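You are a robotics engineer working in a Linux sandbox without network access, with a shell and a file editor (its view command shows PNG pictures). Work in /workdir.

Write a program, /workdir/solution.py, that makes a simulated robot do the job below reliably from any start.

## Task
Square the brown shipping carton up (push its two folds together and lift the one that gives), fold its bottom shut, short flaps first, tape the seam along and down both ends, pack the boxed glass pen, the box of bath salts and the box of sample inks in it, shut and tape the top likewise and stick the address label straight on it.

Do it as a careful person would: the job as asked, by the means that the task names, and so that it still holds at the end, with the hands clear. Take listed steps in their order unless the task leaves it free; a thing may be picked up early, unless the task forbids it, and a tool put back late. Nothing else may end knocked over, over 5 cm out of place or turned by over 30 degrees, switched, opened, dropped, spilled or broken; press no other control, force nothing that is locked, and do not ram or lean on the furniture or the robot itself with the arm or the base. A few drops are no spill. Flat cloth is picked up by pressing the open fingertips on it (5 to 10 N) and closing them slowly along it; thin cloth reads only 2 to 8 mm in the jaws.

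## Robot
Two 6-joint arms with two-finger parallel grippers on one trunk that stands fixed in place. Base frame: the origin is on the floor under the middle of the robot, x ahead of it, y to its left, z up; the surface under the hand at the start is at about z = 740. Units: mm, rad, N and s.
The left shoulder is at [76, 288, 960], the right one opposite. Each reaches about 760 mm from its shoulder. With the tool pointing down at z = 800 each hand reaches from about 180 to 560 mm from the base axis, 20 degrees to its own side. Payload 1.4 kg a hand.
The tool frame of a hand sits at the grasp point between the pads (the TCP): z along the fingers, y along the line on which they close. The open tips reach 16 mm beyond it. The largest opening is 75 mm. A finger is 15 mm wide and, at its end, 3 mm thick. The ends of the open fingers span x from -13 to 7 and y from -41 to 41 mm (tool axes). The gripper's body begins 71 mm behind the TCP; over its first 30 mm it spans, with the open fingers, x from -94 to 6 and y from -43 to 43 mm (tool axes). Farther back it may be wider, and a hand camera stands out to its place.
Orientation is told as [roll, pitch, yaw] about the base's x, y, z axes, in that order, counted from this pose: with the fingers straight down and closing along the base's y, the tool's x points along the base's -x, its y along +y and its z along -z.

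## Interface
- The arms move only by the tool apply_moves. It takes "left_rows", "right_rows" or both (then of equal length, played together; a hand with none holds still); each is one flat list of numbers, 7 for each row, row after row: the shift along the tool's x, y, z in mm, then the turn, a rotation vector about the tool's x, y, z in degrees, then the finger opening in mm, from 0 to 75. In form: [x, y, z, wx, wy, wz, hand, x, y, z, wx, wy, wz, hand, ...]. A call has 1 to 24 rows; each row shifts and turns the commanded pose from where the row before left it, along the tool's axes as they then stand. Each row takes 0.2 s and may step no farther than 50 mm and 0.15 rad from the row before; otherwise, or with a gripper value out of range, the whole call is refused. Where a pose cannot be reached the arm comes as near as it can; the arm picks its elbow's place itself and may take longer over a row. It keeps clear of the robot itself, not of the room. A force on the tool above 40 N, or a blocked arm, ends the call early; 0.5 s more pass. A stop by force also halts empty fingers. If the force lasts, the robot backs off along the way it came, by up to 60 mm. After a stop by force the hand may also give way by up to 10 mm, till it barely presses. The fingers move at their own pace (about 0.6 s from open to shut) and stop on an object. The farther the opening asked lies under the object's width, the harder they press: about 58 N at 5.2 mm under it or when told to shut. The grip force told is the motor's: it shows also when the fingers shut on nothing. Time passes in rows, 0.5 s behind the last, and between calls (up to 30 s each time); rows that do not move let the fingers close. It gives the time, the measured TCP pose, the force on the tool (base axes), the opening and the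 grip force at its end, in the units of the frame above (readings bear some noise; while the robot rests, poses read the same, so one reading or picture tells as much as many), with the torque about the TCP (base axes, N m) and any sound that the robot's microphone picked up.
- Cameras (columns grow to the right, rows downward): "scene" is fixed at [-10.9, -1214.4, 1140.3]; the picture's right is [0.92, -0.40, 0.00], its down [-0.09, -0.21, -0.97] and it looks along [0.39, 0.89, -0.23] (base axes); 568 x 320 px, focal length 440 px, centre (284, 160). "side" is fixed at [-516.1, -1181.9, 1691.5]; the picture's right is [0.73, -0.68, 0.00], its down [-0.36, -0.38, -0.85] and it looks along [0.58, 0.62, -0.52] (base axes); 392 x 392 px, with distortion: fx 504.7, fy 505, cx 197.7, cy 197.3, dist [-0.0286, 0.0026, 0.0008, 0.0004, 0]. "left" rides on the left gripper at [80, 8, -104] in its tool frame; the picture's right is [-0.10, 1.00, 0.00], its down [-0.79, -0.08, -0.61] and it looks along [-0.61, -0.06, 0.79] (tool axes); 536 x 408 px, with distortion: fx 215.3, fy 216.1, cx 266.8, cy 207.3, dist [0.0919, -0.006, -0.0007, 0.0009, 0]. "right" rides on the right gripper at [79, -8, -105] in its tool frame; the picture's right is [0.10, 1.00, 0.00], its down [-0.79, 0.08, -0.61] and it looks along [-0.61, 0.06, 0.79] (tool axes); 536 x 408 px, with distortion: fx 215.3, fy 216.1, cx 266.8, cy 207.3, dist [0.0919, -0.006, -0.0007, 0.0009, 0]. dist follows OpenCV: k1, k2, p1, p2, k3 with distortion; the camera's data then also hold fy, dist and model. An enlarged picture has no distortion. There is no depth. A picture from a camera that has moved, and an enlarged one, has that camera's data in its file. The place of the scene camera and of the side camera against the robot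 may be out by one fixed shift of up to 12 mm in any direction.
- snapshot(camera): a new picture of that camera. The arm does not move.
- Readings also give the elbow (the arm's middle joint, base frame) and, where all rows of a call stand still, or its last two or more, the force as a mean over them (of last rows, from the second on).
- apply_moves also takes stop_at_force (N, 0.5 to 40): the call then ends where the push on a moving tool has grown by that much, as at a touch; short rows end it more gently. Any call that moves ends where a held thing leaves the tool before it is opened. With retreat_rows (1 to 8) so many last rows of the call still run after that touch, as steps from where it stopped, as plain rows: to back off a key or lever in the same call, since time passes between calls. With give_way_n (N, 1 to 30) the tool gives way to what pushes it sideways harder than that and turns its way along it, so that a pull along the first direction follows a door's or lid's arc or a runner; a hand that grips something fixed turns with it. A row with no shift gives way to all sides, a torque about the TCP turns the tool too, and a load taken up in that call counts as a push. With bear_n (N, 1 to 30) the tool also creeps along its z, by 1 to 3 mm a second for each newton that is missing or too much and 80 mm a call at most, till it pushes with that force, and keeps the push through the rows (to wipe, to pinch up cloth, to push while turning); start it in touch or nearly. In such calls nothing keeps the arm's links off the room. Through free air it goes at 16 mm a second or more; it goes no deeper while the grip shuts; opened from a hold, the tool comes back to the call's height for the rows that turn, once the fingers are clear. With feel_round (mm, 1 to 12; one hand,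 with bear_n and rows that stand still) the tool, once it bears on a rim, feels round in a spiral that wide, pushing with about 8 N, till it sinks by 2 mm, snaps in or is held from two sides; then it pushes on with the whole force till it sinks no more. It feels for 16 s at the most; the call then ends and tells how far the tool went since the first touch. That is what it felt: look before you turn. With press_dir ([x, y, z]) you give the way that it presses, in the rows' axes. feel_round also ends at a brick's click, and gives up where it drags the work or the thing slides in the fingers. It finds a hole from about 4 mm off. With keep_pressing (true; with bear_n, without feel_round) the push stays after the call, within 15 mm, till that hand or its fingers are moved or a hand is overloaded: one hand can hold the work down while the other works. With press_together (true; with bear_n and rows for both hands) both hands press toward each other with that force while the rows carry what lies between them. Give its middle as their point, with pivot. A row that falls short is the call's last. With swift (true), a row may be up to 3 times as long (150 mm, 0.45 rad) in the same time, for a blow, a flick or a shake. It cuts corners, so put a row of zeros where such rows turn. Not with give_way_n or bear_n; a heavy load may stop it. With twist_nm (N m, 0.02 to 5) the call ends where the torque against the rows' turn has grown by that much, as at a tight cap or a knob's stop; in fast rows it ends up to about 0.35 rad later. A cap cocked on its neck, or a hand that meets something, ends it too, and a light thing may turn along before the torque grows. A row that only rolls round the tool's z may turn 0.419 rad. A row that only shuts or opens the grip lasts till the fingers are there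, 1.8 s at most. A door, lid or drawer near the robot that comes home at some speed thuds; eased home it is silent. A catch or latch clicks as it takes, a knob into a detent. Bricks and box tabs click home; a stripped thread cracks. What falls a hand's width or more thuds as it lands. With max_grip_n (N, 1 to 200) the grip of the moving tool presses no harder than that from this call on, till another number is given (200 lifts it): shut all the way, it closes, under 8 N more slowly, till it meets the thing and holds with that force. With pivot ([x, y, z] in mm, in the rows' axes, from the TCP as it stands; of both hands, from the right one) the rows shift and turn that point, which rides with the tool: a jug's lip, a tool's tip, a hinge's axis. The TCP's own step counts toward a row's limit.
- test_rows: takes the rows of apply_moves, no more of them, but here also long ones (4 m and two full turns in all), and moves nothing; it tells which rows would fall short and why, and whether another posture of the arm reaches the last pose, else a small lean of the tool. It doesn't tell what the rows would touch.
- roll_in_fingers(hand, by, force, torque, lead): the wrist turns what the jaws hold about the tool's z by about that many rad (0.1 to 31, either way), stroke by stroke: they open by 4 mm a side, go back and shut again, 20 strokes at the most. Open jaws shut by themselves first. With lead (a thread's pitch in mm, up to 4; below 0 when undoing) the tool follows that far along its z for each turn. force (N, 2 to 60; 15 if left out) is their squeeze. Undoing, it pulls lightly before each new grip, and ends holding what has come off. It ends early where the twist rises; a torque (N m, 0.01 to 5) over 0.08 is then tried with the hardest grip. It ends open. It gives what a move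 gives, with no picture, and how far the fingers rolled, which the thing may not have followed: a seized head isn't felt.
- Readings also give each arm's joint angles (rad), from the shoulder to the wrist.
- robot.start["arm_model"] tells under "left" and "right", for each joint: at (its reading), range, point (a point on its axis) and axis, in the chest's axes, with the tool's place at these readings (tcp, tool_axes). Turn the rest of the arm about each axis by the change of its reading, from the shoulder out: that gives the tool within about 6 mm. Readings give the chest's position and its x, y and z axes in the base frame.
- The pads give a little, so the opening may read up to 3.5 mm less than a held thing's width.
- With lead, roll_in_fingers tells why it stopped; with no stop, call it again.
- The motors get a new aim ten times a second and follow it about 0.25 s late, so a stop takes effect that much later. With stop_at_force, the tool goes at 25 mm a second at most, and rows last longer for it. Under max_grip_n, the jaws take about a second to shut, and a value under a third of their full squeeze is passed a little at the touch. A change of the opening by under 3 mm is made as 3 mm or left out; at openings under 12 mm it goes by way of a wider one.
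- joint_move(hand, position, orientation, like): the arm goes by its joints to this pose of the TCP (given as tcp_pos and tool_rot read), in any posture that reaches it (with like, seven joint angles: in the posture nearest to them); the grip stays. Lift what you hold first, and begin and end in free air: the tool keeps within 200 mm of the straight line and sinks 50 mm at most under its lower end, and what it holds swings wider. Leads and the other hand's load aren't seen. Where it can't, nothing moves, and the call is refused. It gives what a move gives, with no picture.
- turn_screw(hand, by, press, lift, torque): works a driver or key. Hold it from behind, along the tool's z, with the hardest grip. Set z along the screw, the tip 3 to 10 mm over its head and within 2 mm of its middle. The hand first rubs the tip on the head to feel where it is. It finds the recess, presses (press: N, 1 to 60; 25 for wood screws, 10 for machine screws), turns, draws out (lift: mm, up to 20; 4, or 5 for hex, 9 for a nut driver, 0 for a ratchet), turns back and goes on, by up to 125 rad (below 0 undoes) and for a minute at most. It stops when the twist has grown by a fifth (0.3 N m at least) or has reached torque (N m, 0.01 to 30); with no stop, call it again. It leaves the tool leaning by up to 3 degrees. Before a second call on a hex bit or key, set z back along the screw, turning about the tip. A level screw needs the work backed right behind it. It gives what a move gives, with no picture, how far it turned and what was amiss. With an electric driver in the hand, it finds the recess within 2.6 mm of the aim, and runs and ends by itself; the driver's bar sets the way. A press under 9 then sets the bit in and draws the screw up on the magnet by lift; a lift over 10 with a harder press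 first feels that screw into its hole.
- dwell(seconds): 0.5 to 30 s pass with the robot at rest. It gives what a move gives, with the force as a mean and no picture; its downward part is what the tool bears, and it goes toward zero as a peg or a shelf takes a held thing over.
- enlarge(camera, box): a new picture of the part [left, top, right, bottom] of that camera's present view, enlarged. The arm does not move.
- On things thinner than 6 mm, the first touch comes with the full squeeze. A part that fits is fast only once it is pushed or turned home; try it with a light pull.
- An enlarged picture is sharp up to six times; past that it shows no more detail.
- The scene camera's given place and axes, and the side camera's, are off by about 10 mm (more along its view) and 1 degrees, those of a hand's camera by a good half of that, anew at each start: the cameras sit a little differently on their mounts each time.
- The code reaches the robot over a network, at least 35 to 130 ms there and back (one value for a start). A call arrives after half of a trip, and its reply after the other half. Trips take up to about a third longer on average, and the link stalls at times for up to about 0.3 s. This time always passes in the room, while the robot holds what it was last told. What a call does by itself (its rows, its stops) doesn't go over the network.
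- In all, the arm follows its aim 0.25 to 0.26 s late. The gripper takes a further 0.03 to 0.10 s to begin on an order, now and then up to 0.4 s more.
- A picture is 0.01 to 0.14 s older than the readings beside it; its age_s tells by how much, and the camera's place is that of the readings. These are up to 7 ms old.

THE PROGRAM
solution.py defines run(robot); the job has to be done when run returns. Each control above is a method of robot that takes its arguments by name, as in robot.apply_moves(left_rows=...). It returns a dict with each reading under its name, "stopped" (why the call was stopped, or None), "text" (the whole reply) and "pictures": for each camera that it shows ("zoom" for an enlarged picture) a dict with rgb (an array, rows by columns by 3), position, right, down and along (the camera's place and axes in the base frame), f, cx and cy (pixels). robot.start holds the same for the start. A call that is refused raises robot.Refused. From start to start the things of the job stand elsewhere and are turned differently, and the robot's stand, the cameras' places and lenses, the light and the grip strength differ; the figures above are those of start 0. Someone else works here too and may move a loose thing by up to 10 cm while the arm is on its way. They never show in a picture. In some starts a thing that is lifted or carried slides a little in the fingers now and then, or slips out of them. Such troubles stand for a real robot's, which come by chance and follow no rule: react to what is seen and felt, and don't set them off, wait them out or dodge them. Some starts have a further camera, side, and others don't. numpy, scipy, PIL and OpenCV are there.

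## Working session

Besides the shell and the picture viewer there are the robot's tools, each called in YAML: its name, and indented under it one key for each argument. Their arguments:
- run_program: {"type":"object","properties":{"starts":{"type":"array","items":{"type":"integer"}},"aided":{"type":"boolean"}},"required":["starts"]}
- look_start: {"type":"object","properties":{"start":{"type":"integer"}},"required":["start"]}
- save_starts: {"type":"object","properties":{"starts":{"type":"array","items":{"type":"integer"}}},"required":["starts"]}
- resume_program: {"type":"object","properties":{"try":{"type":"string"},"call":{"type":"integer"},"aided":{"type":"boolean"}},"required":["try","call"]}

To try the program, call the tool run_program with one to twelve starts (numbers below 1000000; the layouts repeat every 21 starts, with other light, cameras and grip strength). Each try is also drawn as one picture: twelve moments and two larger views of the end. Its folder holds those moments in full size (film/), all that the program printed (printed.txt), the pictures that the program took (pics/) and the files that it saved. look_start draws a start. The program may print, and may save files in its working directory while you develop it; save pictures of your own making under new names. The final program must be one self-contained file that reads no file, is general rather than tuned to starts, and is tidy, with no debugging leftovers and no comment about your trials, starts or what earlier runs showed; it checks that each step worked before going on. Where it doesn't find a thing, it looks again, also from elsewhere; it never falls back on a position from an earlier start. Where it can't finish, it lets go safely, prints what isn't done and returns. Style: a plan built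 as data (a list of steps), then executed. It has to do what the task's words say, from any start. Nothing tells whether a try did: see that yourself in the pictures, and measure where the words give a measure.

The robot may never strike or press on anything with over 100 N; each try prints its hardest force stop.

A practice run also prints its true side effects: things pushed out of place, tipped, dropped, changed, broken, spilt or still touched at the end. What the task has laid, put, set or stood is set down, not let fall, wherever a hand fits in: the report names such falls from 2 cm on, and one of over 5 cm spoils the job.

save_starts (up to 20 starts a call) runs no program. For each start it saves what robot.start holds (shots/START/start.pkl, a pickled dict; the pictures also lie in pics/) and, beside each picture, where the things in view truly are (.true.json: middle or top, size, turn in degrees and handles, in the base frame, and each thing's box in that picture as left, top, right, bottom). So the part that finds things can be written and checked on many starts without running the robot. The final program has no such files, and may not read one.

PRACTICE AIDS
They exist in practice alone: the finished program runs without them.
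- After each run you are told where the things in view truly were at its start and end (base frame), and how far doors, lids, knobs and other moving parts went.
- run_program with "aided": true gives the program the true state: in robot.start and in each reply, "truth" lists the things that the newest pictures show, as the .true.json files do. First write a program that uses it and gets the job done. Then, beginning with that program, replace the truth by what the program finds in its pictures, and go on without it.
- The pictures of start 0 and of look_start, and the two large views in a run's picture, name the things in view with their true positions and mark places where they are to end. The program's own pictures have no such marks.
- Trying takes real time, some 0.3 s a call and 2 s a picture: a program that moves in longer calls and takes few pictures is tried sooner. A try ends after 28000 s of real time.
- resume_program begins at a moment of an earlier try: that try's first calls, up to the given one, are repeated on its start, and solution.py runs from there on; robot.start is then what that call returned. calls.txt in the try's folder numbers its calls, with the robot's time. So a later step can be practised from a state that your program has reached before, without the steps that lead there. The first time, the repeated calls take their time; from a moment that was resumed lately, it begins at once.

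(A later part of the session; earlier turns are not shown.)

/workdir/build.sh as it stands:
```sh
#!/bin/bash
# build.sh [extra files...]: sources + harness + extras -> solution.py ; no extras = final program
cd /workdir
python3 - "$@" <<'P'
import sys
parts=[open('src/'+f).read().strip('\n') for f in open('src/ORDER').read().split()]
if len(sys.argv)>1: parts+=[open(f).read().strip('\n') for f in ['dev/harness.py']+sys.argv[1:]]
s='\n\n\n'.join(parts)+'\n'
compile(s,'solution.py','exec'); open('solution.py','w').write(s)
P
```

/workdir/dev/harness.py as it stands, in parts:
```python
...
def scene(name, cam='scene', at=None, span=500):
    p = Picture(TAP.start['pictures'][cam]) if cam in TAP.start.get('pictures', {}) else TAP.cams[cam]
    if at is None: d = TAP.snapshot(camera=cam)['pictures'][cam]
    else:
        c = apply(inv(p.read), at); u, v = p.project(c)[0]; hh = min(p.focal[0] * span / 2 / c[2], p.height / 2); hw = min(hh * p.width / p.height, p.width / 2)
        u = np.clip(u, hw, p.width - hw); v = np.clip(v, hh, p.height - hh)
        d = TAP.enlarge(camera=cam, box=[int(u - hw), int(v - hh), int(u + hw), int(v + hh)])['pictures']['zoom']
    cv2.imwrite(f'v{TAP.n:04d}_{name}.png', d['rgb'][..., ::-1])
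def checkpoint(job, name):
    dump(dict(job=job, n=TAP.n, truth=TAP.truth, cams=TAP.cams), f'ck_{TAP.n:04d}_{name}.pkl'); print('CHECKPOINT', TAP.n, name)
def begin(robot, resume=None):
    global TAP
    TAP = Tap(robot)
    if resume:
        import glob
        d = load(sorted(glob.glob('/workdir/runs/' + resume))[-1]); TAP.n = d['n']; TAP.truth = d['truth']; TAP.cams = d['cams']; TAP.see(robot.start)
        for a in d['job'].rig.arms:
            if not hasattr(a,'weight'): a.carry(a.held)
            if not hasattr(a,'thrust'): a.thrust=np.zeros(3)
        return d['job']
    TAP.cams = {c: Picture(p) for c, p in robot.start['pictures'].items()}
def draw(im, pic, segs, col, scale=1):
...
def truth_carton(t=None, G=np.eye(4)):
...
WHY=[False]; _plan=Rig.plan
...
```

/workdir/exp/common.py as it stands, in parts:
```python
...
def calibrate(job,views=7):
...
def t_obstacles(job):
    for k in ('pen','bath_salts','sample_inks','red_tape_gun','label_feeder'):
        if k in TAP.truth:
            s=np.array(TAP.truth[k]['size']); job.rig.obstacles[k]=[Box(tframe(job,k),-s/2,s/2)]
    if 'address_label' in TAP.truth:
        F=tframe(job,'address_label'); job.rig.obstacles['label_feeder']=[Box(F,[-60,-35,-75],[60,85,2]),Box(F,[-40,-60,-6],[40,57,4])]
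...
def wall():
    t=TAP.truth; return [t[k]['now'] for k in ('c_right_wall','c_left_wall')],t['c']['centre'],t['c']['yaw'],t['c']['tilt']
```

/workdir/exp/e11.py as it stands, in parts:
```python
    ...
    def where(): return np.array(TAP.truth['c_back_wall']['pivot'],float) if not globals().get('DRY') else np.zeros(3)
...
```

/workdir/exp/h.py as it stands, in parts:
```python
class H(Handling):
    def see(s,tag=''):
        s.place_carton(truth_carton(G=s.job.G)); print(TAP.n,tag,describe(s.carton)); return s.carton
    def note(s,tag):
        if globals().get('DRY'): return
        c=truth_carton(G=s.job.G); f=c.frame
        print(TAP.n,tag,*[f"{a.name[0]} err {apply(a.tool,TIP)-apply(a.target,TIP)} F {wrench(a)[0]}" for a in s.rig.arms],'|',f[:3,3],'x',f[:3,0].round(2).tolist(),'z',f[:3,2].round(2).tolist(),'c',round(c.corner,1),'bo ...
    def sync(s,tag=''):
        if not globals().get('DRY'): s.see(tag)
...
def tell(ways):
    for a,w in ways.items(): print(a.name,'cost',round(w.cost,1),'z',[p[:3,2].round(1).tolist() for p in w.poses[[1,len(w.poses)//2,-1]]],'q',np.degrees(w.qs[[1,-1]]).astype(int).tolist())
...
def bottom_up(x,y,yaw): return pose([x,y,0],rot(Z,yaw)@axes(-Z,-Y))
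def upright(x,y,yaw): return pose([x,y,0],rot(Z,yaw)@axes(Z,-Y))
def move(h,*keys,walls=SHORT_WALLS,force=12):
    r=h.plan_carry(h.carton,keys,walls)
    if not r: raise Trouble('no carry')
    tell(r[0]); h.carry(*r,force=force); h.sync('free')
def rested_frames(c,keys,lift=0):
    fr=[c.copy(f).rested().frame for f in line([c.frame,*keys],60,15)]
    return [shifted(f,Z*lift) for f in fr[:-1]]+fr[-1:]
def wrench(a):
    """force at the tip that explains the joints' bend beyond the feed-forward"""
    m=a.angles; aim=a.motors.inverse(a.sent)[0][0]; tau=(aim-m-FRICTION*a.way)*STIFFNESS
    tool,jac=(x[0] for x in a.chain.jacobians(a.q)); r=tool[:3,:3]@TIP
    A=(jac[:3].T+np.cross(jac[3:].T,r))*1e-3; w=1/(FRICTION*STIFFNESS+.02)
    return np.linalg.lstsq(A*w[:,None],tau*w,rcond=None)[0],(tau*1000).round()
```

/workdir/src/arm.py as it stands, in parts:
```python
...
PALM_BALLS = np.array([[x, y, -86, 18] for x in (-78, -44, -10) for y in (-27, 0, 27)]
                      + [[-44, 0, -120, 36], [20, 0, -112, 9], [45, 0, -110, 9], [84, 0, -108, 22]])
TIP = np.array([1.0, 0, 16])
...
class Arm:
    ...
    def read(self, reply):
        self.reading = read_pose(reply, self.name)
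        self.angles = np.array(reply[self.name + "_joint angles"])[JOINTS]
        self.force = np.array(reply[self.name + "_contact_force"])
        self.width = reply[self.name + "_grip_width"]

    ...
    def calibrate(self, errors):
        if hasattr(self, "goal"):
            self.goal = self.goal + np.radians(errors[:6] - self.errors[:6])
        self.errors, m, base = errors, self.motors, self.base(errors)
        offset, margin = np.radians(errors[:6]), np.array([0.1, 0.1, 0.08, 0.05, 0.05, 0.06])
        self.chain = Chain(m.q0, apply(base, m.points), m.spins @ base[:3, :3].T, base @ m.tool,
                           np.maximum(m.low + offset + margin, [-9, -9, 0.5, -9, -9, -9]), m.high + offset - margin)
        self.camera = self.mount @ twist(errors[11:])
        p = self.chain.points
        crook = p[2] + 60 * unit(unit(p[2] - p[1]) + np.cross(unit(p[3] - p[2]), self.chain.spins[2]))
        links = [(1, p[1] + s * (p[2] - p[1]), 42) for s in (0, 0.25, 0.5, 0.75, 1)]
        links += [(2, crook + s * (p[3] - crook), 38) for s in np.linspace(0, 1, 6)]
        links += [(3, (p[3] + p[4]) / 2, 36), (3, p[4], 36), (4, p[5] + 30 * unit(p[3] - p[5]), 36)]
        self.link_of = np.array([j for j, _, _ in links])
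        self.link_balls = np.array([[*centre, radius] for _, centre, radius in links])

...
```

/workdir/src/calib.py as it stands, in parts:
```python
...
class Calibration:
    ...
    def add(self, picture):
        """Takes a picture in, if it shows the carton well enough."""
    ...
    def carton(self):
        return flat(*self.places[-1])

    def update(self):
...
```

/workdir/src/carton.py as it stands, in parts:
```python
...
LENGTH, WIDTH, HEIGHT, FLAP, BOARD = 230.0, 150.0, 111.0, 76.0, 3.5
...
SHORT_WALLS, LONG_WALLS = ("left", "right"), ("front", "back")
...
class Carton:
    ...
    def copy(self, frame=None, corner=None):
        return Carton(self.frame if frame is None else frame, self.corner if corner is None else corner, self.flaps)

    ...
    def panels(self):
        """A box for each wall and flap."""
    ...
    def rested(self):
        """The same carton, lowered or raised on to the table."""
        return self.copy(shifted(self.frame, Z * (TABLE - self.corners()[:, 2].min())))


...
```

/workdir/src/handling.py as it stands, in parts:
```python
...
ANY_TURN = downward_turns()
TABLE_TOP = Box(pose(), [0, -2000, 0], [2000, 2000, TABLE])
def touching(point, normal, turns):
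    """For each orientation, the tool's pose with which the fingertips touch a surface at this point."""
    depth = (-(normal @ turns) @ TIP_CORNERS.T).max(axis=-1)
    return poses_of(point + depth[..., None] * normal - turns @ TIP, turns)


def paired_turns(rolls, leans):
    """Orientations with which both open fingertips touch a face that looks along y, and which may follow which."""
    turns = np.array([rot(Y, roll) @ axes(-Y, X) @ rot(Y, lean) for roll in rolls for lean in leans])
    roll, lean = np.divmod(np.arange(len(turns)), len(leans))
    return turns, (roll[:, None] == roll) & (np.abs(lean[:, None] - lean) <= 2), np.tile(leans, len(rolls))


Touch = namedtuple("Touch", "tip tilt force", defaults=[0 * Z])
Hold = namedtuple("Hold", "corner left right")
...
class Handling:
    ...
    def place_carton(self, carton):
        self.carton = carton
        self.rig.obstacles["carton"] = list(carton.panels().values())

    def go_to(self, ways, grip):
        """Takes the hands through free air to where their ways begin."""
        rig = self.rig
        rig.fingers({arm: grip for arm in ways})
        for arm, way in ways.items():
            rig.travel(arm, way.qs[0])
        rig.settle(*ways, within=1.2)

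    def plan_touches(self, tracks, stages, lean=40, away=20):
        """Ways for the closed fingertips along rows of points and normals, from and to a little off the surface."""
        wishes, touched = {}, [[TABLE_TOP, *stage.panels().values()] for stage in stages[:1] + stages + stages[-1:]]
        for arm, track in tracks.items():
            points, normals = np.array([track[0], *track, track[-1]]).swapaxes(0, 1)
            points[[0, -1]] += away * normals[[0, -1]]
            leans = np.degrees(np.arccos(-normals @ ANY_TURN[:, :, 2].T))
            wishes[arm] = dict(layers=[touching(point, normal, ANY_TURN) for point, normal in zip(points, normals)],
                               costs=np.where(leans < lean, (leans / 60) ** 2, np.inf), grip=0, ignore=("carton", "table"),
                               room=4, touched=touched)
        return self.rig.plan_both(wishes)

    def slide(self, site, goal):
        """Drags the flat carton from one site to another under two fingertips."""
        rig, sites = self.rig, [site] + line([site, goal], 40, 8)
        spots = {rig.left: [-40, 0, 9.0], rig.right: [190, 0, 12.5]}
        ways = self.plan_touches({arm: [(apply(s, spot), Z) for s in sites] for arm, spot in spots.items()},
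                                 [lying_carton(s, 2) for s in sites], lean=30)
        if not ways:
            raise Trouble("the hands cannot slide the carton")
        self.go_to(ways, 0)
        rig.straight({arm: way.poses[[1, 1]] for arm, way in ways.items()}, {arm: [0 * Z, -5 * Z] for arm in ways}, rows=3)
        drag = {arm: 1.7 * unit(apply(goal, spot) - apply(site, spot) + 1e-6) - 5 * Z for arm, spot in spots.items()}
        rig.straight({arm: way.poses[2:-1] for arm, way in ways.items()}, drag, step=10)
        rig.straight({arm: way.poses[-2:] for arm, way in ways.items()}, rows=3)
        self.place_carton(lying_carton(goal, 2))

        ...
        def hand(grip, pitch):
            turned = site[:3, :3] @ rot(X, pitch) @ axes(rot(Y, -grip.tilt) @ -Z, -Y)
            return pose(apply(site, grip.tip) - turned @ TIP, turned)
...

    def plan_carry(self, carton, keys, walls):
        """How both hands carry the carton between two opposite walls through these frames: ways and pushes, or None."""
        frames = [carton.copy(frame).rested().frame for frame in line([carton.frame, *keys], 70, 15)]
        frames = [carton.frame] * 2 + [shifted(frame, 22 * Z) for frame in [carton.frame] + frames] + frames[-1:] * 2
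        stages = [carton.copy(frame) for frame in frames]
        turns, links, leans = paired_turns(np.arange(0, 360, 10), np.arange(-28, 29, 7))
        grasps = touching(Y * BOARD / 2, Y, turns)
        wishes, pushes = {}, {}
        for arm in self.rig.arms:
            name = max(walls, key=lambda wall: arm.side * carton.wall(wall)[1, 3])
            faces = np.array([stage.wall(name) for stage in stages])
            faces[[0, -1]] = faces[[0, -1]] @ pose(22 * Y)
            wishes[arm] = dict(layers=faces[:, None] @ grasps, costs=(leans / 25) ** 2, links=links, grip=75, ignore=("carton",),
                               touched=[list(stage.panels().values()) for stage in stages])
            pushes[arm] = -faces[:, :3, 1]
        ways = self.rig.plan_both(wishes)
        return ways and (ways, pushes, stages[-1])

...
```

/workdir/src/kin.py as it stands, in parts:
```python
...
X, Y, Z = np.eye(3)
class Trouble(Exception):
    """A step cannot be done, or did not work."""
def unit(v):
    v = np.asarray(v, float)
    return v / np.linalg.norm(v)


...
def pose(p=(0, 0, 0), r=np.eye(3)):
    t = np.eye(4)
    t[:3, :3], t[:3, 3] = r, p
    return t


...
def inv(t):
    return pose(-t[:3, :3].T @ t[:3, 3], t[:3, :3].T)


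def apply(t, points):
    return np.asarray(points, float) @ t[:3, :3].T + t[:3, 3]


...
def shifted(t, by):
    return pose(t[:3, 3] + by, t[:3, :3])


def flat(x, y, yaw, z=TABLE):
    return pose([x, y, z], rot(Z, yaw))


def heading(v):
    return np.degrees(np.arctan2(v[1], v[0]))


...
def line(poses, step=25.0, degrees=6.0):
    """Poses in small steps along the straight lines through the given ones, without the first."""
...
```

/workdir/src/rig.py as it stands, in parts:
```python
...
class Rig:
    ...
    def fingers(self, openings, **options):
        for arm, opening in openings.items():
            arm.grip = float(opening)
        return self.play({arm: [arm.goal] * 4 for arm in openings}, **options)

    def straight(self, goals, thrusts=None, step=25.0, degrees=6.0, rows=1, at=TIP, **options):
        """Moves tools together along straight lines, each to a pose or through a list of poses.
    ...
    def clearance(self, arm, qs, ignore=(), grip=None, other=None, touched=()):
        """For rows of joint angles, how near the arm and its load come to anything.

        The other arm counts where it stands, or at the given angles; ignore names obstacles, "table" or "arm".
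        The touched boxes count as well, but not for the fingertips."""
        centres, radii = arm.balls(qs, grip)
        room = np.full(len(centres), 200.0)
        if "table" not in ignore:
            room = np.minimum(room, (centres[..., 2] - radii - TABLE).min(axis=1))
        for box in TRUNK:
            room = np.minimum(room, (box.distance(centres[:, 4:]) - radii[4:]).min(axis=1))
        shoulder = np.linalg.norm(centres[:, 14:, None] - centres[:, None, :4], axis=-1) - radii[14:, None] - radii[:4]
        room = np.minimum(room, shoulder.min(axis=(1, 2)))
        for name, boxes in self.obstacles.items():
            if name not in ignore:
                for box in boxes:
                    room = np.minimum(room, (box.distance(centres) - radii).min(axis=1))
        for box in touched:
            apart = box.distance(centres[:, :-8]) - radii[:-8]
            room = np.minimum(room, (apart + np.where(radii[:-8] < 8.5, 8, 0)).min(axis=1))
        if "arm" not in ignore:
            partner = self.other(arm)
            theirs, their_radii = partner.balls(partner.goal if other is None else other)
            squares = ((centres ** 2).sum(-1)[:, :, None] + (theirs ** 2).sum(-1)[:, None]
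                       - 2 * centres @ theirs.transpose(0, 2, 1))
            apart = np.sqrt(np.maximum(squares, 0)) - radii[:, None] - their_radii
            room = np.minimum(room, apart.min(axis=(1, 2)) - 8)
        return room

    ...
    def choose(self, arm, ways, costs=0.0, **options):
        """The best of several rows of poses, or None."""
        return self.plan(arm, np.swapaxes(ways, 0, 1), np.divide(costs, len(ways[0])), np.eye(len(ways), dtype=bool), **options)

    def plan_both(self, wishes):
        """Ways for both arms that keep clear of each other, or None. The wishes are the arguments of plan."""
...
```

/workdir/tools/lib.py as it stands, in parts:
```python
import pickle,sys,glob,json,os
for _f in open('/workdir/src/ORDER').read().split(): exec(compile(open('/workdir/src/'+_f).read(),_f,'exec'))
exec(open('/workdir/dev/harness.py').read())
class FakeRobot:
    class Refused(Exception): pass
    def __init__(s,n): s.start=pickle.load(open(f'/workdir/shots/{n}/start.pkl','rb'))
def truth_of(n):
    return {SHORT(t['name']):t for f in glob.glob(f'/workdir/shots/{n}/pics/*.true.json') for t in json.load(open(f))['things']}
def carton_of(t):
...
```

View /tmp/m.png

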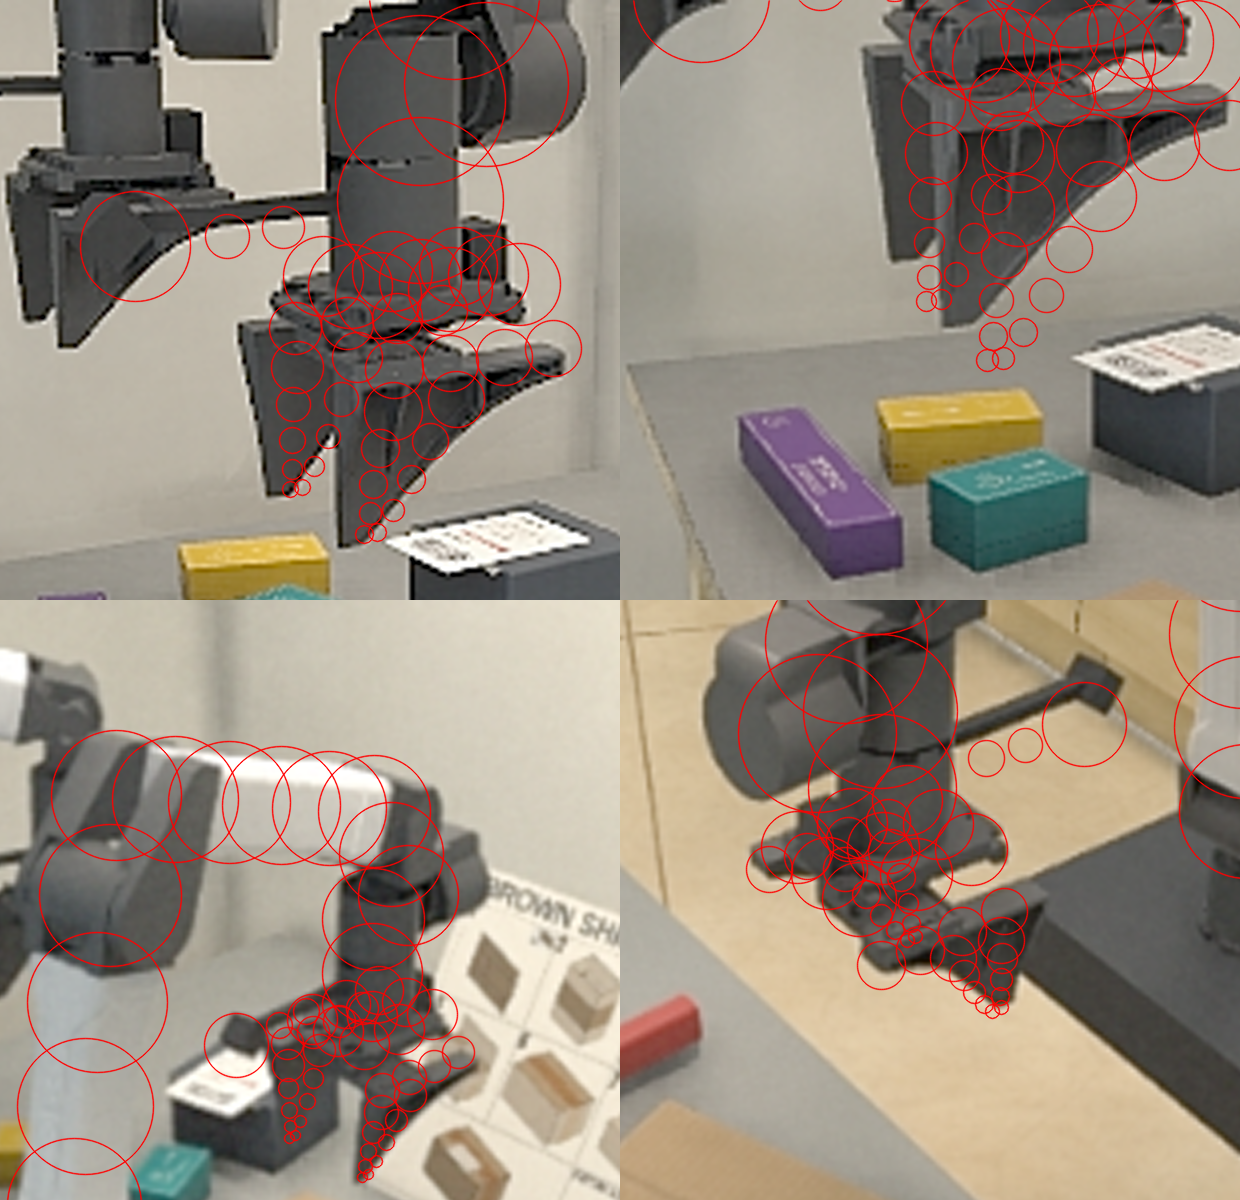

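```bash
cd /workdir && python3 - <<'P'
s=open('/workdir/src/arm.py').read()
s=s.replace("[[-44, 0, -120, 36], [20, 0, -112, 9], [45, 0, -110, 9], [84, 0, -108, 22]])","[[-44, 0, -120, 36], [5, 0, -123, 9], [28, 0, -119, 9], [52, 0, -115, 9], [84, 0, -110, 22]])")
s=s.replace("""        links += [(3, (p[3] + p[4]) / 2, 36), (3, p[4], 36), (4, p[5] + 30 * unit(p[3] - p[5]), 36)]""",
"""        wrist = p[5] + self.chain.spins[5] * np.dot(p[4] - p[5], self.chain.spins[5])
        links += [(3, p[3], 42), (3, (p[3] + p[4]) / 2, 38), (3, wrist + 58 * unit(p[4] - wrist), 40), (4, wrist, 42)]""")
open('/workdir/src/arm.py','w').write(s)
s=open('/workdir/src/rig.py').read()
s=s.replace("centres[:, 14:, None]","centres[:, 15:, None]").replace("radii[14:, None]","radii[15:, None]")
open('/workdir/src/rig.py','w').write(s)
s=open('/workdir/dev/harness.py').read()
s=s.replace("            if not hasattr(a,'thrust'): a.thrust=np.zeros(3)\n","            if not hasattr(a,'thrust'): a.thrust=np.zeros(3)\n            a.calibrate(a.errors)\n")
open('/workdir/dev/harness.py','w').write(s)
s=open('/workdir/src/handling.py').read()
a=s.index("    def plan_carry")
s=s[:a]+'''    def plan_carry(self, carton, keys, driver):
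        """How the hands carry the carton between its short walls through these frames, or None.

        The driver's open fingertips turn it; it pivots on the closed fingertips of the other hand."""
        frames = [carton.copy(frame).rested().frame for frame in line([carton.frame, *keys], 70, 15)]
        frames = [carton.frame] * 2 + [shifted(frame, 20 * Z) for frame in [carton.frame] + frames] + frames[-1:] * 2
        stages = [carton.copy(frame) for frame in frames]
        rolls = np.add.outer([90, 270], np.arange(-45, 46, 15)).ravel()
        turns, links, leans = paired_turns(rolls, np.arange(-28, 29, 7))
        wishes, pushes = {}, {}
        for arm in self.rig.arms:
            name = max(SHORT_WALLS, key=lambda wall: arm.side * carton.wall(wall)[1, 3])
            faces = np.array([stage.wall(name) for stage in stages])
            faces[[0, -1]] = faces[[0, -1]] @ pose(22 * Y)
            if arm is driver:
                wishes[arm] = dict(layers=faces[:, None] @ touching(Y * BOARD / 2, Y, turns), costs=(leans / 25) ** 2, links=links, grip=75)
            else:
                wishes[arm] = dict(**fingertip_layers(apply_each(faces, Y * BOARD / 2), faces[:, :3, 1], 45), grip=0)
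            wishes[arm].update(ignore=("carton",), touched=[list(stage.panels().values()) for stage in stages])
            pushes[arm] = -faces[:, :3, 1]
        ways = self.rig.plan_both(wishes)
        return ways and Carry(ways, {arm: wishes[arm]["grip"] for arm in ways}, pushes, stages[-1])

    def carry(self, plan, force=7.0):
        rig, (ways, grips, pushes, end) = self.rig, plan
        self.go_to(ways, grips)
        rig.straight({arm: shifted(way.poses[1], 2 * pushes[arm][1]) for arm, way in ways.items()}, rows=5)
        rig.straight({arm: way.poses[1] for arm, way in ways.items()}, {arm: force * pushes[arm][1] for arm in ways}, rows=4)
        self.note("clamped")
        for part in np.array_split(np.arange(2, len(pushes[rig.left]) - 1), 4):
            rig.straight({arm: way.poses[part] for arm, way in ways.items()}, {arm: force * pushes[arm][part] for arm in ways}, step=12, degrees=3)
            self.note("carried")
        rig.straight({arm: way.poses[-2:] for arm, way in ways.items()}, rows=4)
        self.place_carton(end)
'''
a=s.index("    def plan_touches"); b=s.index("    def slide")
s=s[:a]+'''    def plan_touches(self, tracks, stages, lean=40, away=20):
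        """Ways for the closed fingertips along rows of points and normals, from and to a little off the surface."""
        wishes, touched = {}, [[TABLE_TOP, *stage.panels().values()] for stage in stages[:1] + stages + stages[-1:]]
        for arm, track in tracks.items():
            points, normals = np.array([track[0], *track, track[-1]]).swapaxes(0, 1)
            points[[0, -1]] += away * normals[[0, -1]]
            wishes[arm] = dict(**fingertip_layers(points, normals, lean), grip=0, ignore=("carton", "table"), room=4, touched=touched)
        return self.rig.plan_both(wishes)

'''+s[b:]
s=s.replace('''def paired_turns''','''def fingertip_layers(points, normals, lean):
    """The poses with which closed fingertips may touch each of these points, leaning by so much at most, and their costs."""
    leans = np.degrees(np.arccos(-normals @ ANY_TURN[:, :, 2].T))
    return dict(layers=[touching(point, normal, ANY_TURN) for point, normal in zip(points, normals)],
                costs=np.where(leans < lean, (leans / 60) ** 2, np.inf))


def paired_turns''')
s=s.replace('''Touch = namedtuple''','''Carry = namedtuple("Carry", "ways grips pushes end")
Touch = namedtuple''')
s=s.replace('''    def go_to(self, ways, grip):''','''    def go_to(self, ways, grips=None):''').replace("rig.fingers({arm: grip for arm in ways})","rig.fingers(grips or dict.fromkeys(ways, 0))").replace("self.go_to(ways, 0)","self.go_to(ways)")
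s=s.replace("apply_each(faces, Y * BOARD / 2)","(faces @ pose(Y * BOARD / 2))[:, :3, 3]")
open('/workdir/src/handling.py','w').write(s)
s=open('/workdir/exp/h.py').read()
a=s.index("def move("); b=s.index("def rested_frames")
s=s[:a]+'''def move(h,*keys,force=7,driver=None):
    rs=[r for r in (h.plan_carry(h.carton,keys,d) for d in ([driver] if driver else h.rig.arms)) if r]
    if not rs: raise Trouble('no carry')
    r=min(rs,key=lambda r:sum(w.cost for w in r.ways.values())); print(list(r.grips.values()))
    tell(r.ways); h.carry(r,force=force); h.sync('free')
def site_of(c):
    f=c.wall('front'); return flat(f[0,3],f[1,3],heading(f[:3,0]))
'''+s[b:]
open('/workdir/exp/h.py','w').write(s)
P
cat > exp/e13.py <<'P'
def run(robot):
    WHY[0]=True
    job=begin(robot,'025*/ck_0125*'); rig=job.rig; L,R=rig.arms; h=hand(job); t_obstacles(job); dry=globals().get('DRY')
    h.see()
    move(h,bottom_up(420,-170,8),force=7); checkpoint(job,'up')
P
./build.sh exp/common.py exp/h.py exp/e13.py && python3 tools/dry.py 4 2>&1 | tail -12
```

```text
125  at [ 397.5 -210.   818.7] x [-0.23, -0.97, 0.0] z [0.97, -0.23, -0.0] corner 92.6 bot(f,r,b,l) [0.2 0.  0.  0. ] top [0.3 0.  0.  0.8]
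  no plan right 17 layers: 16:reach(-5)
  no plan right 17 layers: 16:reach(-5)
[75, 0]
left cost 8.8 z [[0.0, -1.0, -0.2], [-0.0, -1.0, -0.0], [0.1, -1.0, -0.1]] q [[34, 47, 120, -58, 37, -61], [22, 42, 125, -67, 28, 37]]
right cost 8.7 z [[0.4, 0.7, -0.6], [0.4, 0.7, -0.6], [0.3, 0.9, -0.3]] q [[-37, 40, 117, 38, 36, 47], [-30, 51, 99, 64, 21, 75]]
CHECKPOINT 135 up
dry ok: robot s 27 cpu s 2
```

resume_program:
  try: "025_start4"
  call: 125
  aided: true

```text
start 4: the program ran to its end; ended at 309 s after 12 calls; force stops 0; side effects: po carton right top is still touched; picture: runs/026_start4/film.png
truly, at the start (base frame, mm): brown shipping carton middle [353.0, -154.0, 742.0], turned -77.0 degrees; boxed glass pen middle [313.0, 116.0, 756.0], turned 73.0 degrees; brown shipping carton inside top [305.0, -165.0, 818.0], turned -77.0 degrees; box of bath salts middle [478.0, 219.0, 760.0], turned -14.0 degrees; box of sample inks middle [436.0, 91.0, 762.0], turned -161.0 degrees; address label middle [581.0, 65.0, 815.0], turned -85.0 degrees; brown shipping carton left wall middle [344.0, -115.0, 748.0], turned to 2.0 degrees (shut 90.0, open 0.0); brown shipping carton front bottom flap middle [262.0, -175.0, 742.0], turned to 0.0 degrees (shut 90.0, open 0.0); brown shipping carton back wall middle [386.0, -301.0, 751.0], turned to 178.0 degrees (shut 90.0, open 0.0); brown shipping carton left bottom flap middle [257.0, -135.0, 748.0], turned to 0.0 degrees (shut 90.0, open 0.0); brown shipping carton back bottom flap middle [295.0, -321.0, 751.0], turned to 0.0 degrees (shut 90.0, open 0.0); brown shipping carton front top flap middle [445.0, -134.0, 742.0], turned to 0.0 degrees (shut 90.0, open 0.0); brown shipping carton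 left top flap middle [432.0, -95.0, 748.0], turned to 0.0 degrees (shut 90.0, open 0.0); brown shipping carton right wall middle [395.0, -340.0, 744.0], turned to 2.0 degrees (shut 90.0, open 0.0); brown shipping carton back top flap middle [478.0, -280.0, 751.0], turned to 0.0 degrees (shut 90.0, open 0.0); brown shipping carton right bottom flap middle [307.0, -359.0, 744.0], turned to -0.0 degrees (shut 90.0, open 0.0)
truly, at the end (base frame, mm): brown shipping carton middle [383.0, -273.0, 742.0], turned -99.0 degrees; boxed glass pen middle [295.0, 322.0, 756.0], turned 79.0 degrees; brown shipping carton inside top [334.0, -265.0, 819.0], turned -99.0 degrees; box of bath salts middle [502.0, 368.0, 760.0], turned -1.0 degrees; box of sample inks middle [412.0, 321.0, 762.0], turned -151.0 degrees; address label middle [581.0, 65.0, 815.0], turned -85.0 degrees; brown shipping carton right top flap middle [459.0, -363.0, 808.0], turned to 0.0 degrees (shut 90.0, open 0.0); brown shipping carton right wall middle [370.0, -349.0, 808.0], turned to 122.2 degrees (shut 90.0, open 0.0); brown shipping carton left wall middle [408.0, -119.0, 806.0], turned to 122.2 degrees (shut 90.0, open 0.0); brown shipping carton left bottom flap middle [319.0, -104.0, 806.0], turned to -0.0 degrees (shut 90.0, open 0.0); brown shipping carton back top flap middle [488.0, -210.0, 872.0], turned to 0.1 degrees (shut 90.0, open 0.0); brown shipping carton back wall middle [396.0, -194.0, 872.0], turned to 57.8 degrees (shut 90.0, open 0.0); brown shipping carton front top flap middle [475.0, -288.0, 742.0], turned to 1.0 degrees (shut 90.0, open 0.0); brown shipping carton left top flap middle [497.0, -134.0, 806.0], turned to 0.8 degrees (shut 90.0, open 0.0); brown shipping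 carton right bottom flap middle [281.0, -334.0, 808.0], turned to 0.0 degrees (shut 90.0, open 0.0); brown shipping carton back bottom flap middle [303.0, -179.0, 872.0], turned to 0.1 degrees (shut 90.0, open 0.0)
truly, parts that move: brown shipping carton left wall turns from 90 (shut) to 0 (open) degrees: 2 at the start, 2 to 135 on the way, 122.2 at the end; brown shipping carton front bottom flap turns from 90 (shut) to 0 (open) degrees: 0 at the start, 0 to 0.4 on the way, 0.4 at the end; brown shipping carton back wall turns from 90 (shut) to 0 (open) degrees: 178 at the start, 45 to 178 on the way, 57.8 at the end; brown shipping carton left bottom flap turns from 90 (shut) to 0 (open) degrees: 0 at the start, 0 to 0 on the way, -0 at the end; brown shipping carton back bottom flap turns from 90 (shut) to 0 (open) degrees: 0 at the start, 0 to 0.1 on the way, 0.1 at the end; brown shipping carton front top flap turns from 90 (shut) to 0 (open) degrees: 0 at the start, 0 to 1.3 on the way, 1 at the end; brown shipping carton left top flap turns from 90 (shut) to 0 (open) degrees: 0 at the start, 0 to 0.8 on the way, 0.8 at the end; brown shipping carton right wall turns from 90 (shut) to 0 (open) degrees: 2 at the start, 2 to 135 on the way, 122.2 at the end
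125  at [ 397.5 -210.   818.7] x [-0.23, -0.97, 0.0] z [0.97, -0.23, -0.0] corner 92.6 bot(f,r,b,l) [0.2 0.  0.  0. ] top [0.3 0.  0.  0.8]
  no plan right 17 layers: 16:reach(-5)
  no plan right 17 layers: 16:reach(-5)
[75, 0]
left cost 8.8 z [[0.0, -1.0, -0.2], [-0.0, -1.0, -0.0], [0.1, -1.0, -0.1]] q [[34, 47, 120, -58, 37, -61], [22, 42, 125, -67, 28, 37]]
right cost 8.7 z [[0.4, 0.7, -0.6], [0.4, 0.7, -0.6], [0.3, 0.9, -0.3]] q [[-37, 40, 117, 38, 36, 47], [-30, 51, 99, 64, 21, 75]]
132 clamped l err [-2.7 -3.5  3.2] F [-1.1 -7.  -0.2] r err [1.3 0.3 2. ] F [ 1.8  6.1 -0.4] | [ 398.5 -211.9  818.7] x [-0.21, -0.98, -0.0] z [0.98, -0.21, 0.0] c 91.5 bot [0 0 0 0] top [0 0 0 1]
133 carried l err [-10.1 -11.3   6.2] F [-0.8 -2.2  0.1] r err [-5.1 10.8  0.4] F [0.3 2.2 0.3] | [ 394.1 -209.3  847.6] x [-0.19, -0.95, -0.25] z [0.98, -0.19, -0.03] c 113.2 bot [0 0 0 0] top [1 0 0 1]
134 carried l err [ -7.6 -13.6   9. ] F [ 0.1 -0.3 -0.1] r err [-9.  15.1  0.2] F [0.4 0.9 0.3] | [ 386.  -218.1  818.7] x [-0.13, -0.99, 0.0] z [0.99, -0.13, -0.0] c 92.6 bot [0 0 0 0] top [1 0 0 1]
135 carried l err [ -2.2 -13.5  11.5] F [-0.   0.3 -0.5] r err [-5.4 12.4  4.9] F [ 1.3  1.  -2.6] | [ 386.9 -213.6  818.2] x [-0.13, -0.99, -0.0] z [0.99, -0.13, 0.0] c 95.6 bot [0 0 0 0] top [1 0 0 1]
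136 carried l err [  0.  -12.1   7.4] F [-0.1  0.2 -0.3] r err [-1.8 15.7 12.8] F [ 0.5 -1.5 -5.3] | [ 392.9 -219.3  803.9] x [-0.15, -0.99, -0.0] z [0.99, -0.15, -0.0] c 126.6 bot [0 0 0 0] top [1 0 0 1]
137 free at [ 392.3 -225.9  807.2] x [-0.15, -0.99, -0.0] z [0.99, -0.15, -0.0] corner 122.3 bot(f,r,b,l) [ 0.4  0.   0.1 -0. ] top [1.  0.  0.1 0.8]
CHECKPOINT 137 up
```

```bash
cd /workdir && cat > exp/e14.py <<'P'
def run(robot):
    job=begin(robot,'025*/ck_0125*'); rig=job.rig; L,R=rig.arms; h=hand(job); t_obstacles(job); dry=globals().get('DRY')
    h.see()
    def st(tag):
        t=truth_carton(G=job.G) if not dry else h.carton
        print(tag,*[f"| {a.name[0]} {apply(inv(t.wall(a.name)),apply(a.tool,TIP))} F {t.wall(a.name)[:3,:3].T@wrench(a)[0]}" for a in rig.arms],'|',t.frame[2,3].round(1),t.frame[2,0].round(2),round(t.corner,1))
    for trial,(lo,hi,grip,rpos) in enumerate(((0,27,0,[0,0,0]),(33,45,0,[0,0,0]),(0,27,0,[40,0,0]))):
        c=h.carton; T={}; n={}; ways={}
        for a in rig.arms:
            f=c.wall(a.name); off=np.array(rpos,float)*(1 if a is R else -1); p=apply(f,off+[0,BOARD/2,0]); n[a]=-f[:3,1]
            leans=np.degrees(np.arccos(ANY_TURN[:,:,2]@n[a])); G=touching(p,-n[a],ANY_TURN[(leans>=lo)&(leans<=hi)] if a is R else ANY_TURN[leans<20])
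            ways[a]=rig.choose(a,[[shifted(g,-n[a]*22),g,shifted(g,Z*25)] for g in G],ignore=('carton',),grip=0,touched=[list(c.panels().values())]*3)
            T[a]=ways[a].poses[1]; print(a.name,'normal in tool',(n[a]@T[a][:3,:3]).round(2).tolist(),'up in tool',T[a][2,:3].round(2).tolist())
        h.go_to(ways); rig.straight({a:shifted(T[a],n[a]*2) for a in T},rows=5)
        f={a:6*n[a] for a in T}; rig.straight(T,f,rows=4); st('clamp'); scene(f'{trial}a',at=apply(R.tool,TIP),span=260)
        for z in (8,16,8,0):
            rig.straight({a:shifted(T[a],Z*z) for a in T},f,rows=3); st(z)
            if z==16: scene(f'{trial}b',at=apply(R.tool,TIP),span=260)
        rig.straight(T,rows=3); rig.straight({a:ways[a].poses[0] for a in T}); h.sync()
P
./build.sh exp/common.py exp/h.py exp/e14.py && python3 tools/dry.py 4 2>&1 | grep -v "^[0-9c]" | tail -12
```

```text
left normal in tool [-0.14, -0.26, 0.96] up in tool [-0.69, -0.69, -0.24]
right normal in tool [0.01, -0.26, 0.97] up in tool [0.37, -0.88, -0.29]
left normal in tool [-0.14, -0.26, 0.96] up in tool [-0.69, -0.69, -0.24]
right normal in tool [0.69, -0.01, 0.72] up in tool [0.69, 0.0, -0.73]
left normal in tool [-0.03, -0.29, 0.96] up in tool [-0.37, -0.9, -0.24]
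right normal in tool [0.11, -0.24, 0.97] up in tool [0.68, -0.68, -0.29]
dry ok: robot s 50 cpu s 1
```

resume_program:
  try: "025_start4"
  call: 125
  aided: true

```text
start 4: the program ran to its end; ended at 339 s after 50 calls; force stops 0; side effects: none; picture: runs/027_start4/film.png
truly, at the start (base frame, mm): brown shipping carton middle [353.0, -154.0, 742.0], turned -77.0 degrees; boxed glass pen middle [313.0, 116.0, 756.0], turned 73.0 degrees; brown shipping carton inside top [305.0, -165.0, 818.0], turned -77.0 degrees; box of bath salts middle [478.0, 219.0, 760.0], turned -14.0 degrees; box of sample inks middle [436.0, 91.0, 762.0], turned -161.0 degrees; address label middle [581.0, 65.0, 815.0], turned -85.0 degrees; brown shipping carton left wall middle [344.0, -115.0, 748.0], turned to 2.0 degrees (shut 90.0, open 0.0); brown shipping carton front bottom flap middle [262.0, -175.0, 742.0], turned to 0.0 degrees (shut 90.0, open 0.0); brown shipping carton back wall middle [386.0, -301.0, 751.0], turned to 178.0 degrees (shut 90.0, open 0.0); brown shipping carton left bottom flap middle [257.0, -135.0, 748.0], turned to 0.0 degrees (shut 90.0, open 0.0); brown shipping carton back bottom flap middle [295.0, -321.0, 751.0], turned to 0.0 degrees (shut 90.0, open 0.0); brown shipping carton front top flap middle [445.0, -134.0, 742.0], turned to 0.0 degrees (shut 90.0, open 0.0); brown shipping carton left top flap middle [432.0, -95.0, 748.0], turned to 0.0 degrees (shut 90.0, open 0.0); brown shipping carton right wall middle [395.0, -340.0, 744.0], turned to 2.0 degrees (shut 90.0, open 0.0); brown shipping carton back top flap middle [478.0, -280.0, 751.0], turned to 0.0 degrees (shut 90.0, open 0.0); brown shipping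 carton right bottom flap middle [307.0, -359.0, 744.0], turned to -0.0 degrees (shut 90.0, open 0.0)
truly, at the end (base frame, mm): brown shipping carton middle [395.0, -216.0, 742.0], turned -108.0 degrees; boxed glass pen middle [295.0, 322.0, 756.0], turned 79.0 degrees; box of bath salts middle [502.0, 368.0, 760.0], turned -1.0 degrees; box of sample inks middle [412.0, 321.0, 762.0], turned -151.0 degrees; address label middle [581.0, 65.0, 815.0], turned -85.0 degrees; brown shipping carton left wall middle [430.0, -107.0, 819.0], turned to 88.0 degrees (shut 90.0, open 0.0); brown shipping carton right wall middle [359.0, -330.0, 819.0], turned to 88.0 degrees (shut 90.0, open 0.0); brown shipping carton left bottom flap middle [344.0, -80.0, 819.0], turned to 0.0 degrees (shut 90.0, open 0.0); brown shipping carton right bottom flap middle [273.0, -303.0, 818.0], turned to 0.0 degrees (shut 90.0, open 0.0); brown shipping carton right top flap middle [445.0, -357.0, 818.0], turned to 0.0 degrees (shut 90.0, open 0.0); brown shipping carton left top flap middle [515.0, -135.0, 819.0], turned to 0.8 degrees (shut 90.0, open 0.0); brown shipping carton back wall middle [394.0, -221.0, 895.0], turned to 92.0 degrees (shut 90.0, open 0.0); brown shipping carton back bottom flap middle [304.0, -193.0, 895.0], turned to 0.0 degrees (shut 90.0, open 0.0); brown shipping carton back top flap middle [483.0, -249.0, 895.0], turned to 0.0 degrees (shut 90.0, open 0.0); brown shipping carton front bottom flap middle [306.0, -188.0, 742.0], turned to 0.3 degrees (shut 90.0, open 0.0); brown shipping carton front top flap middle [485.0, -245.0, 742.0], turned to 0.3 degrees (shut 90.0, open 0.0)
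truly, parts that move: brown shipping carton left wall turns from 90 (shut) to 0 (open) degrees: 2 at the start, 2 to 92.6 on the way, 88 at the end; brown shipping carton front bottom flap turns from 90 (shut) to 0 (open) degrees: 0 at the start, 0 to 0.3 on the way, 0.3 at the end; brown shipping carton back wall turns from 90 (shut) to 0 (open) degrees: 178 at the start, 87.4 to 178 on the way, 92 at the end; brown shipping carton left bottom flap turns from 90 (shut) to 0 (open) degrees: 0 at the start, 0 to 0 on the way, 0 at the end; brown shipping carton back bottom flap turns from 90 (shut) to 0 (open) degrees: 0 at the start, 0 to 0 on the way, 0 at the end; brown shipping carton front top flap turns from 90 (shut) to 0 (open) degrees: 0 at the start, 0 to 0.3 on the way, 0.3 at the end; brown shipping carton left top flap turns from 90 (shut) to 0 (open) degrees: 0 at the start, 0 to 0.8 on the way, 0.8 at the end; brown shipping carton right wall turns from 90 (shut) to 0 (open) degrees: 2 at the start, 2 to 92.6 on the way, 88 at the end
7.5 -210.   818.7] x [-0.23, -0.97, 0.0] z [0.97, -0.23, -0.0] corner 92.6 bot(f,r,b,l) [0.2 0.  0.  0. ] top [0.3 0.  0.  0.8]
left normal in tool [-0.14, -0.26, 0.96] up in tool [-0.69, -0.69, -0.24]
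right normal in tool [0.01, -0.26, 0.97] up in tool [0.37, -0.88, -0.29]
clamp | l [-0.8 -0.  -2.5] F [-0.1 -4.7 -0.4] | r [1.  1.1 0.4] F [-0.8 -5.6  0.9] | 819.4 0.01 90.3
8 | l [-2.3 -0.4 -2.2] F [ 0.  -4.9 -0.5] | r [0.9 1.2 1. ] F [ 0.4 -5.4  0. ] | 822.0 0.02 87.9
16 | l [-2.  -0.4 -2.4] F [ 0.  -4.8 -0.6] | r [1.  0.6 0.8] F [ 0.4 -4.9 -0.1] | 830.0 0.01 87.3
8 | l [-1.6 -0.6 -2.2] F [ 0.1 -4.9 -0.5] | r [1.1 1.2 0.4] F [-0.4 -5.5  0.5] | 826.3 -0.01 87.3
0 | l [-0.8 -0.6 -2.5] F [-0.  -5.  -0.5] | r [ 1.1  1.1 -0.1] F [-0.6 -5.4  0.6] | 818.5 -0.0 86.8
143  at [ 399.4 -210.6  818.5] x [-0.25, -0.97, -0.0] z [0.97, -0.25, -0.0] corner 86.6 bot(f,r,b,l) [0.2 0.  0.  0. ] top [0.3 0.  0.  0.8]
left normal in tool [-0.05, -0.2, 0.98] up in tool [-0.69, -0.69, -0.24]
right normal in tool [0.63, 0.04, 0.78] up in tool [0.77, 0.32, -0.56]
clamp | l [-0.7 -0.2 -0.8] F [ 0.  -4.6 -0.3] | r [1.1 3.2 1.3] F [-0.2 -4.9  0.5] | 818.5 -0.0 86.5
8 | l [-1.2 -0.4 -0.5] F [-0.1 -4.4 -0.4] | r [8.6 3.1 4.4] F [-0.2 -4.9  0.3] | 818.5 -0.0 86.5
16 | l [-1.5 -0.5 -0.4] F [-0.2 -4.4 -0.4] | r [16.9  3.3  7.3] F [ 0.  -4.8 -0.3] | 821.5 -0.03 88.4
8 | l [-0.3 -0.4 -0.7] F [-0.2 -4.7  0.1] | r [10.1  3.   6.1] F [-0.7 -5.2  1.2] | 821.1 -0.02 89.8
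0 | l [-0.2 -0.1 -1.2] F [ 0.2 -4.7 -0.1] | r [2.9 3.2 6.7] F [-0.7 -5.7  1. ] | 818.5 -0.0 89.5
160  at [ 397.1 -210.3  818.5] x [-0.28, -0.96, -0.0] z [0.96, -0.28, -0.0] corner 89.1 bot(f,r,b,l) [0.2 0.  0.  0. ] top [0.3 0.  0.  0.8]
left normal in tool [-0.06, -0.25, 0.97] up in tool [-0.69, -0.69, -0.24]
right normal in tool [0.19, -0.24, 0.95] up in tool [0.68, -0.68, -0.29]
clamp | l [-38.3  -0.1  -3.4] F [-0.1 -4.6 -0.6] | r [40.4  1.  -1.2] F [-0.6 -5.3  0.6] | 819.0 0.0 88.6
8 | l [-39.4  -0.4  -3.7] F [-0.3 -4.6 -0.5] | r [40.6  1.7 -0.5] F [ 0.3 -5.7  0.2] | 821.7 0.02 88.2
16 | l [-40.5  -0.4  -3.7] F [-0.3 -4.6 -0.4] | r [40.6  1.4 -0.9] F [ 0.6 -5.7  0.1] | 829.5 0.02 88.2
8 | l [-39.2  -0.7  -3.4] F [-0.8 -4.9 -0. ] | r [40.6  1.7 -1.2] F [-0.6 -6.4  0.9] | 824.8 -0.0 88.2
0 | l [-39.7  -1.1  -3.4] F [-0.9 -4.7  0. ] | r [40.3  1.3 -1.4] F [-1.  -6.4  1.1] | 818.5 -0.0 88.2
175  at [ 397.3 -210.8  818.5] x [-0.29, -0.96, -0.0] z [0.96, -0.29, -0.0] corner 88.0 bot(f,r,b,l) [0.3 0.  0.  0. ] top [0.3 0.  0.  0.8]
```

```bash
cd /workdir
python3 - <<'P'
s=open('/workdir/src/handling.py').read()
s=s.replace('''    leans = np.degrees(np.arccos(-normals @ ANY_TURN[:, :, 2].T))
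''','''    leans, grippy = np.degrees(np.arccos(-normals @ ANY_TURN[:, :, 2].T)), -normals @ ANY_TURN[:, :, 0].T < 0.35
''').replace("np.where(leans < lean, (leans","np.where(grippy & (leans < lean), (leans").replace("faces[:, :3, 1], 45)","faces[:, :3, 1], 38)")
s=s.replace("np.arange(-28, 29, 7))","np.arange(-21, 29, 7))")
open('/workdir/src/handling.py','w').write(s)
P
python3 - <<'P'
exec(open('/workdir/tools/lib.py').read())
t,l,le=paired_turns([0],[-21,28]); print([(-Y@r).round(2) for r in t])
P
./build.sh exp/common.py exp/h.py exp/e13.py && python3 tools/dry.py 4 2>&1 | tail -12
```

```text
[array([0.4, 0. , 0.9]), array([-0.5,  0. ,  0.9])]
125  at [ 397.5 -210.   818.7] x [-0.23, -0.97, 0.0] z [0.97, -0.23, -0.0] corner 92.6 bot(f,r,b,l) [0.2 0.  0.  0. ] top [0.3 0.  0.  0.8]
  no plan right 17 layers: 10:reach(-4) 11:reach(-8) 12:reach(-11) 13:reach(-15) 14:reach(-19) 15:reach(-17) 16:reach(-24)
  no plan right 17 layers: 10:reach(-4) 11:reach(-8) 12:reach(-11) 13:reach(-15) 14:reach(-19) 15:reach(-17) 16:reach(-24)
[75, 0]
left cost 8.8 z [[0.0, -1.0, -0.2], [-0.0, -1.0, -0.0], [0.1, -1.0, -0.1]] q [[34, 47, 120, -58, 37, -61], [22, 42, 125, -67, 28, 37]]
right cost 13.9 z [[0.3, 0.9, -0.3], [0.3, 0.9, -0.3], [0.3, 0.9, -0.3]] q [[-40, 55, 111, 64, 27, 80], [-30, 51, 99, 64, 21, 75]]
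CHECKPOINT 136 up
dry ok: robot s 28 cpu s 2
```

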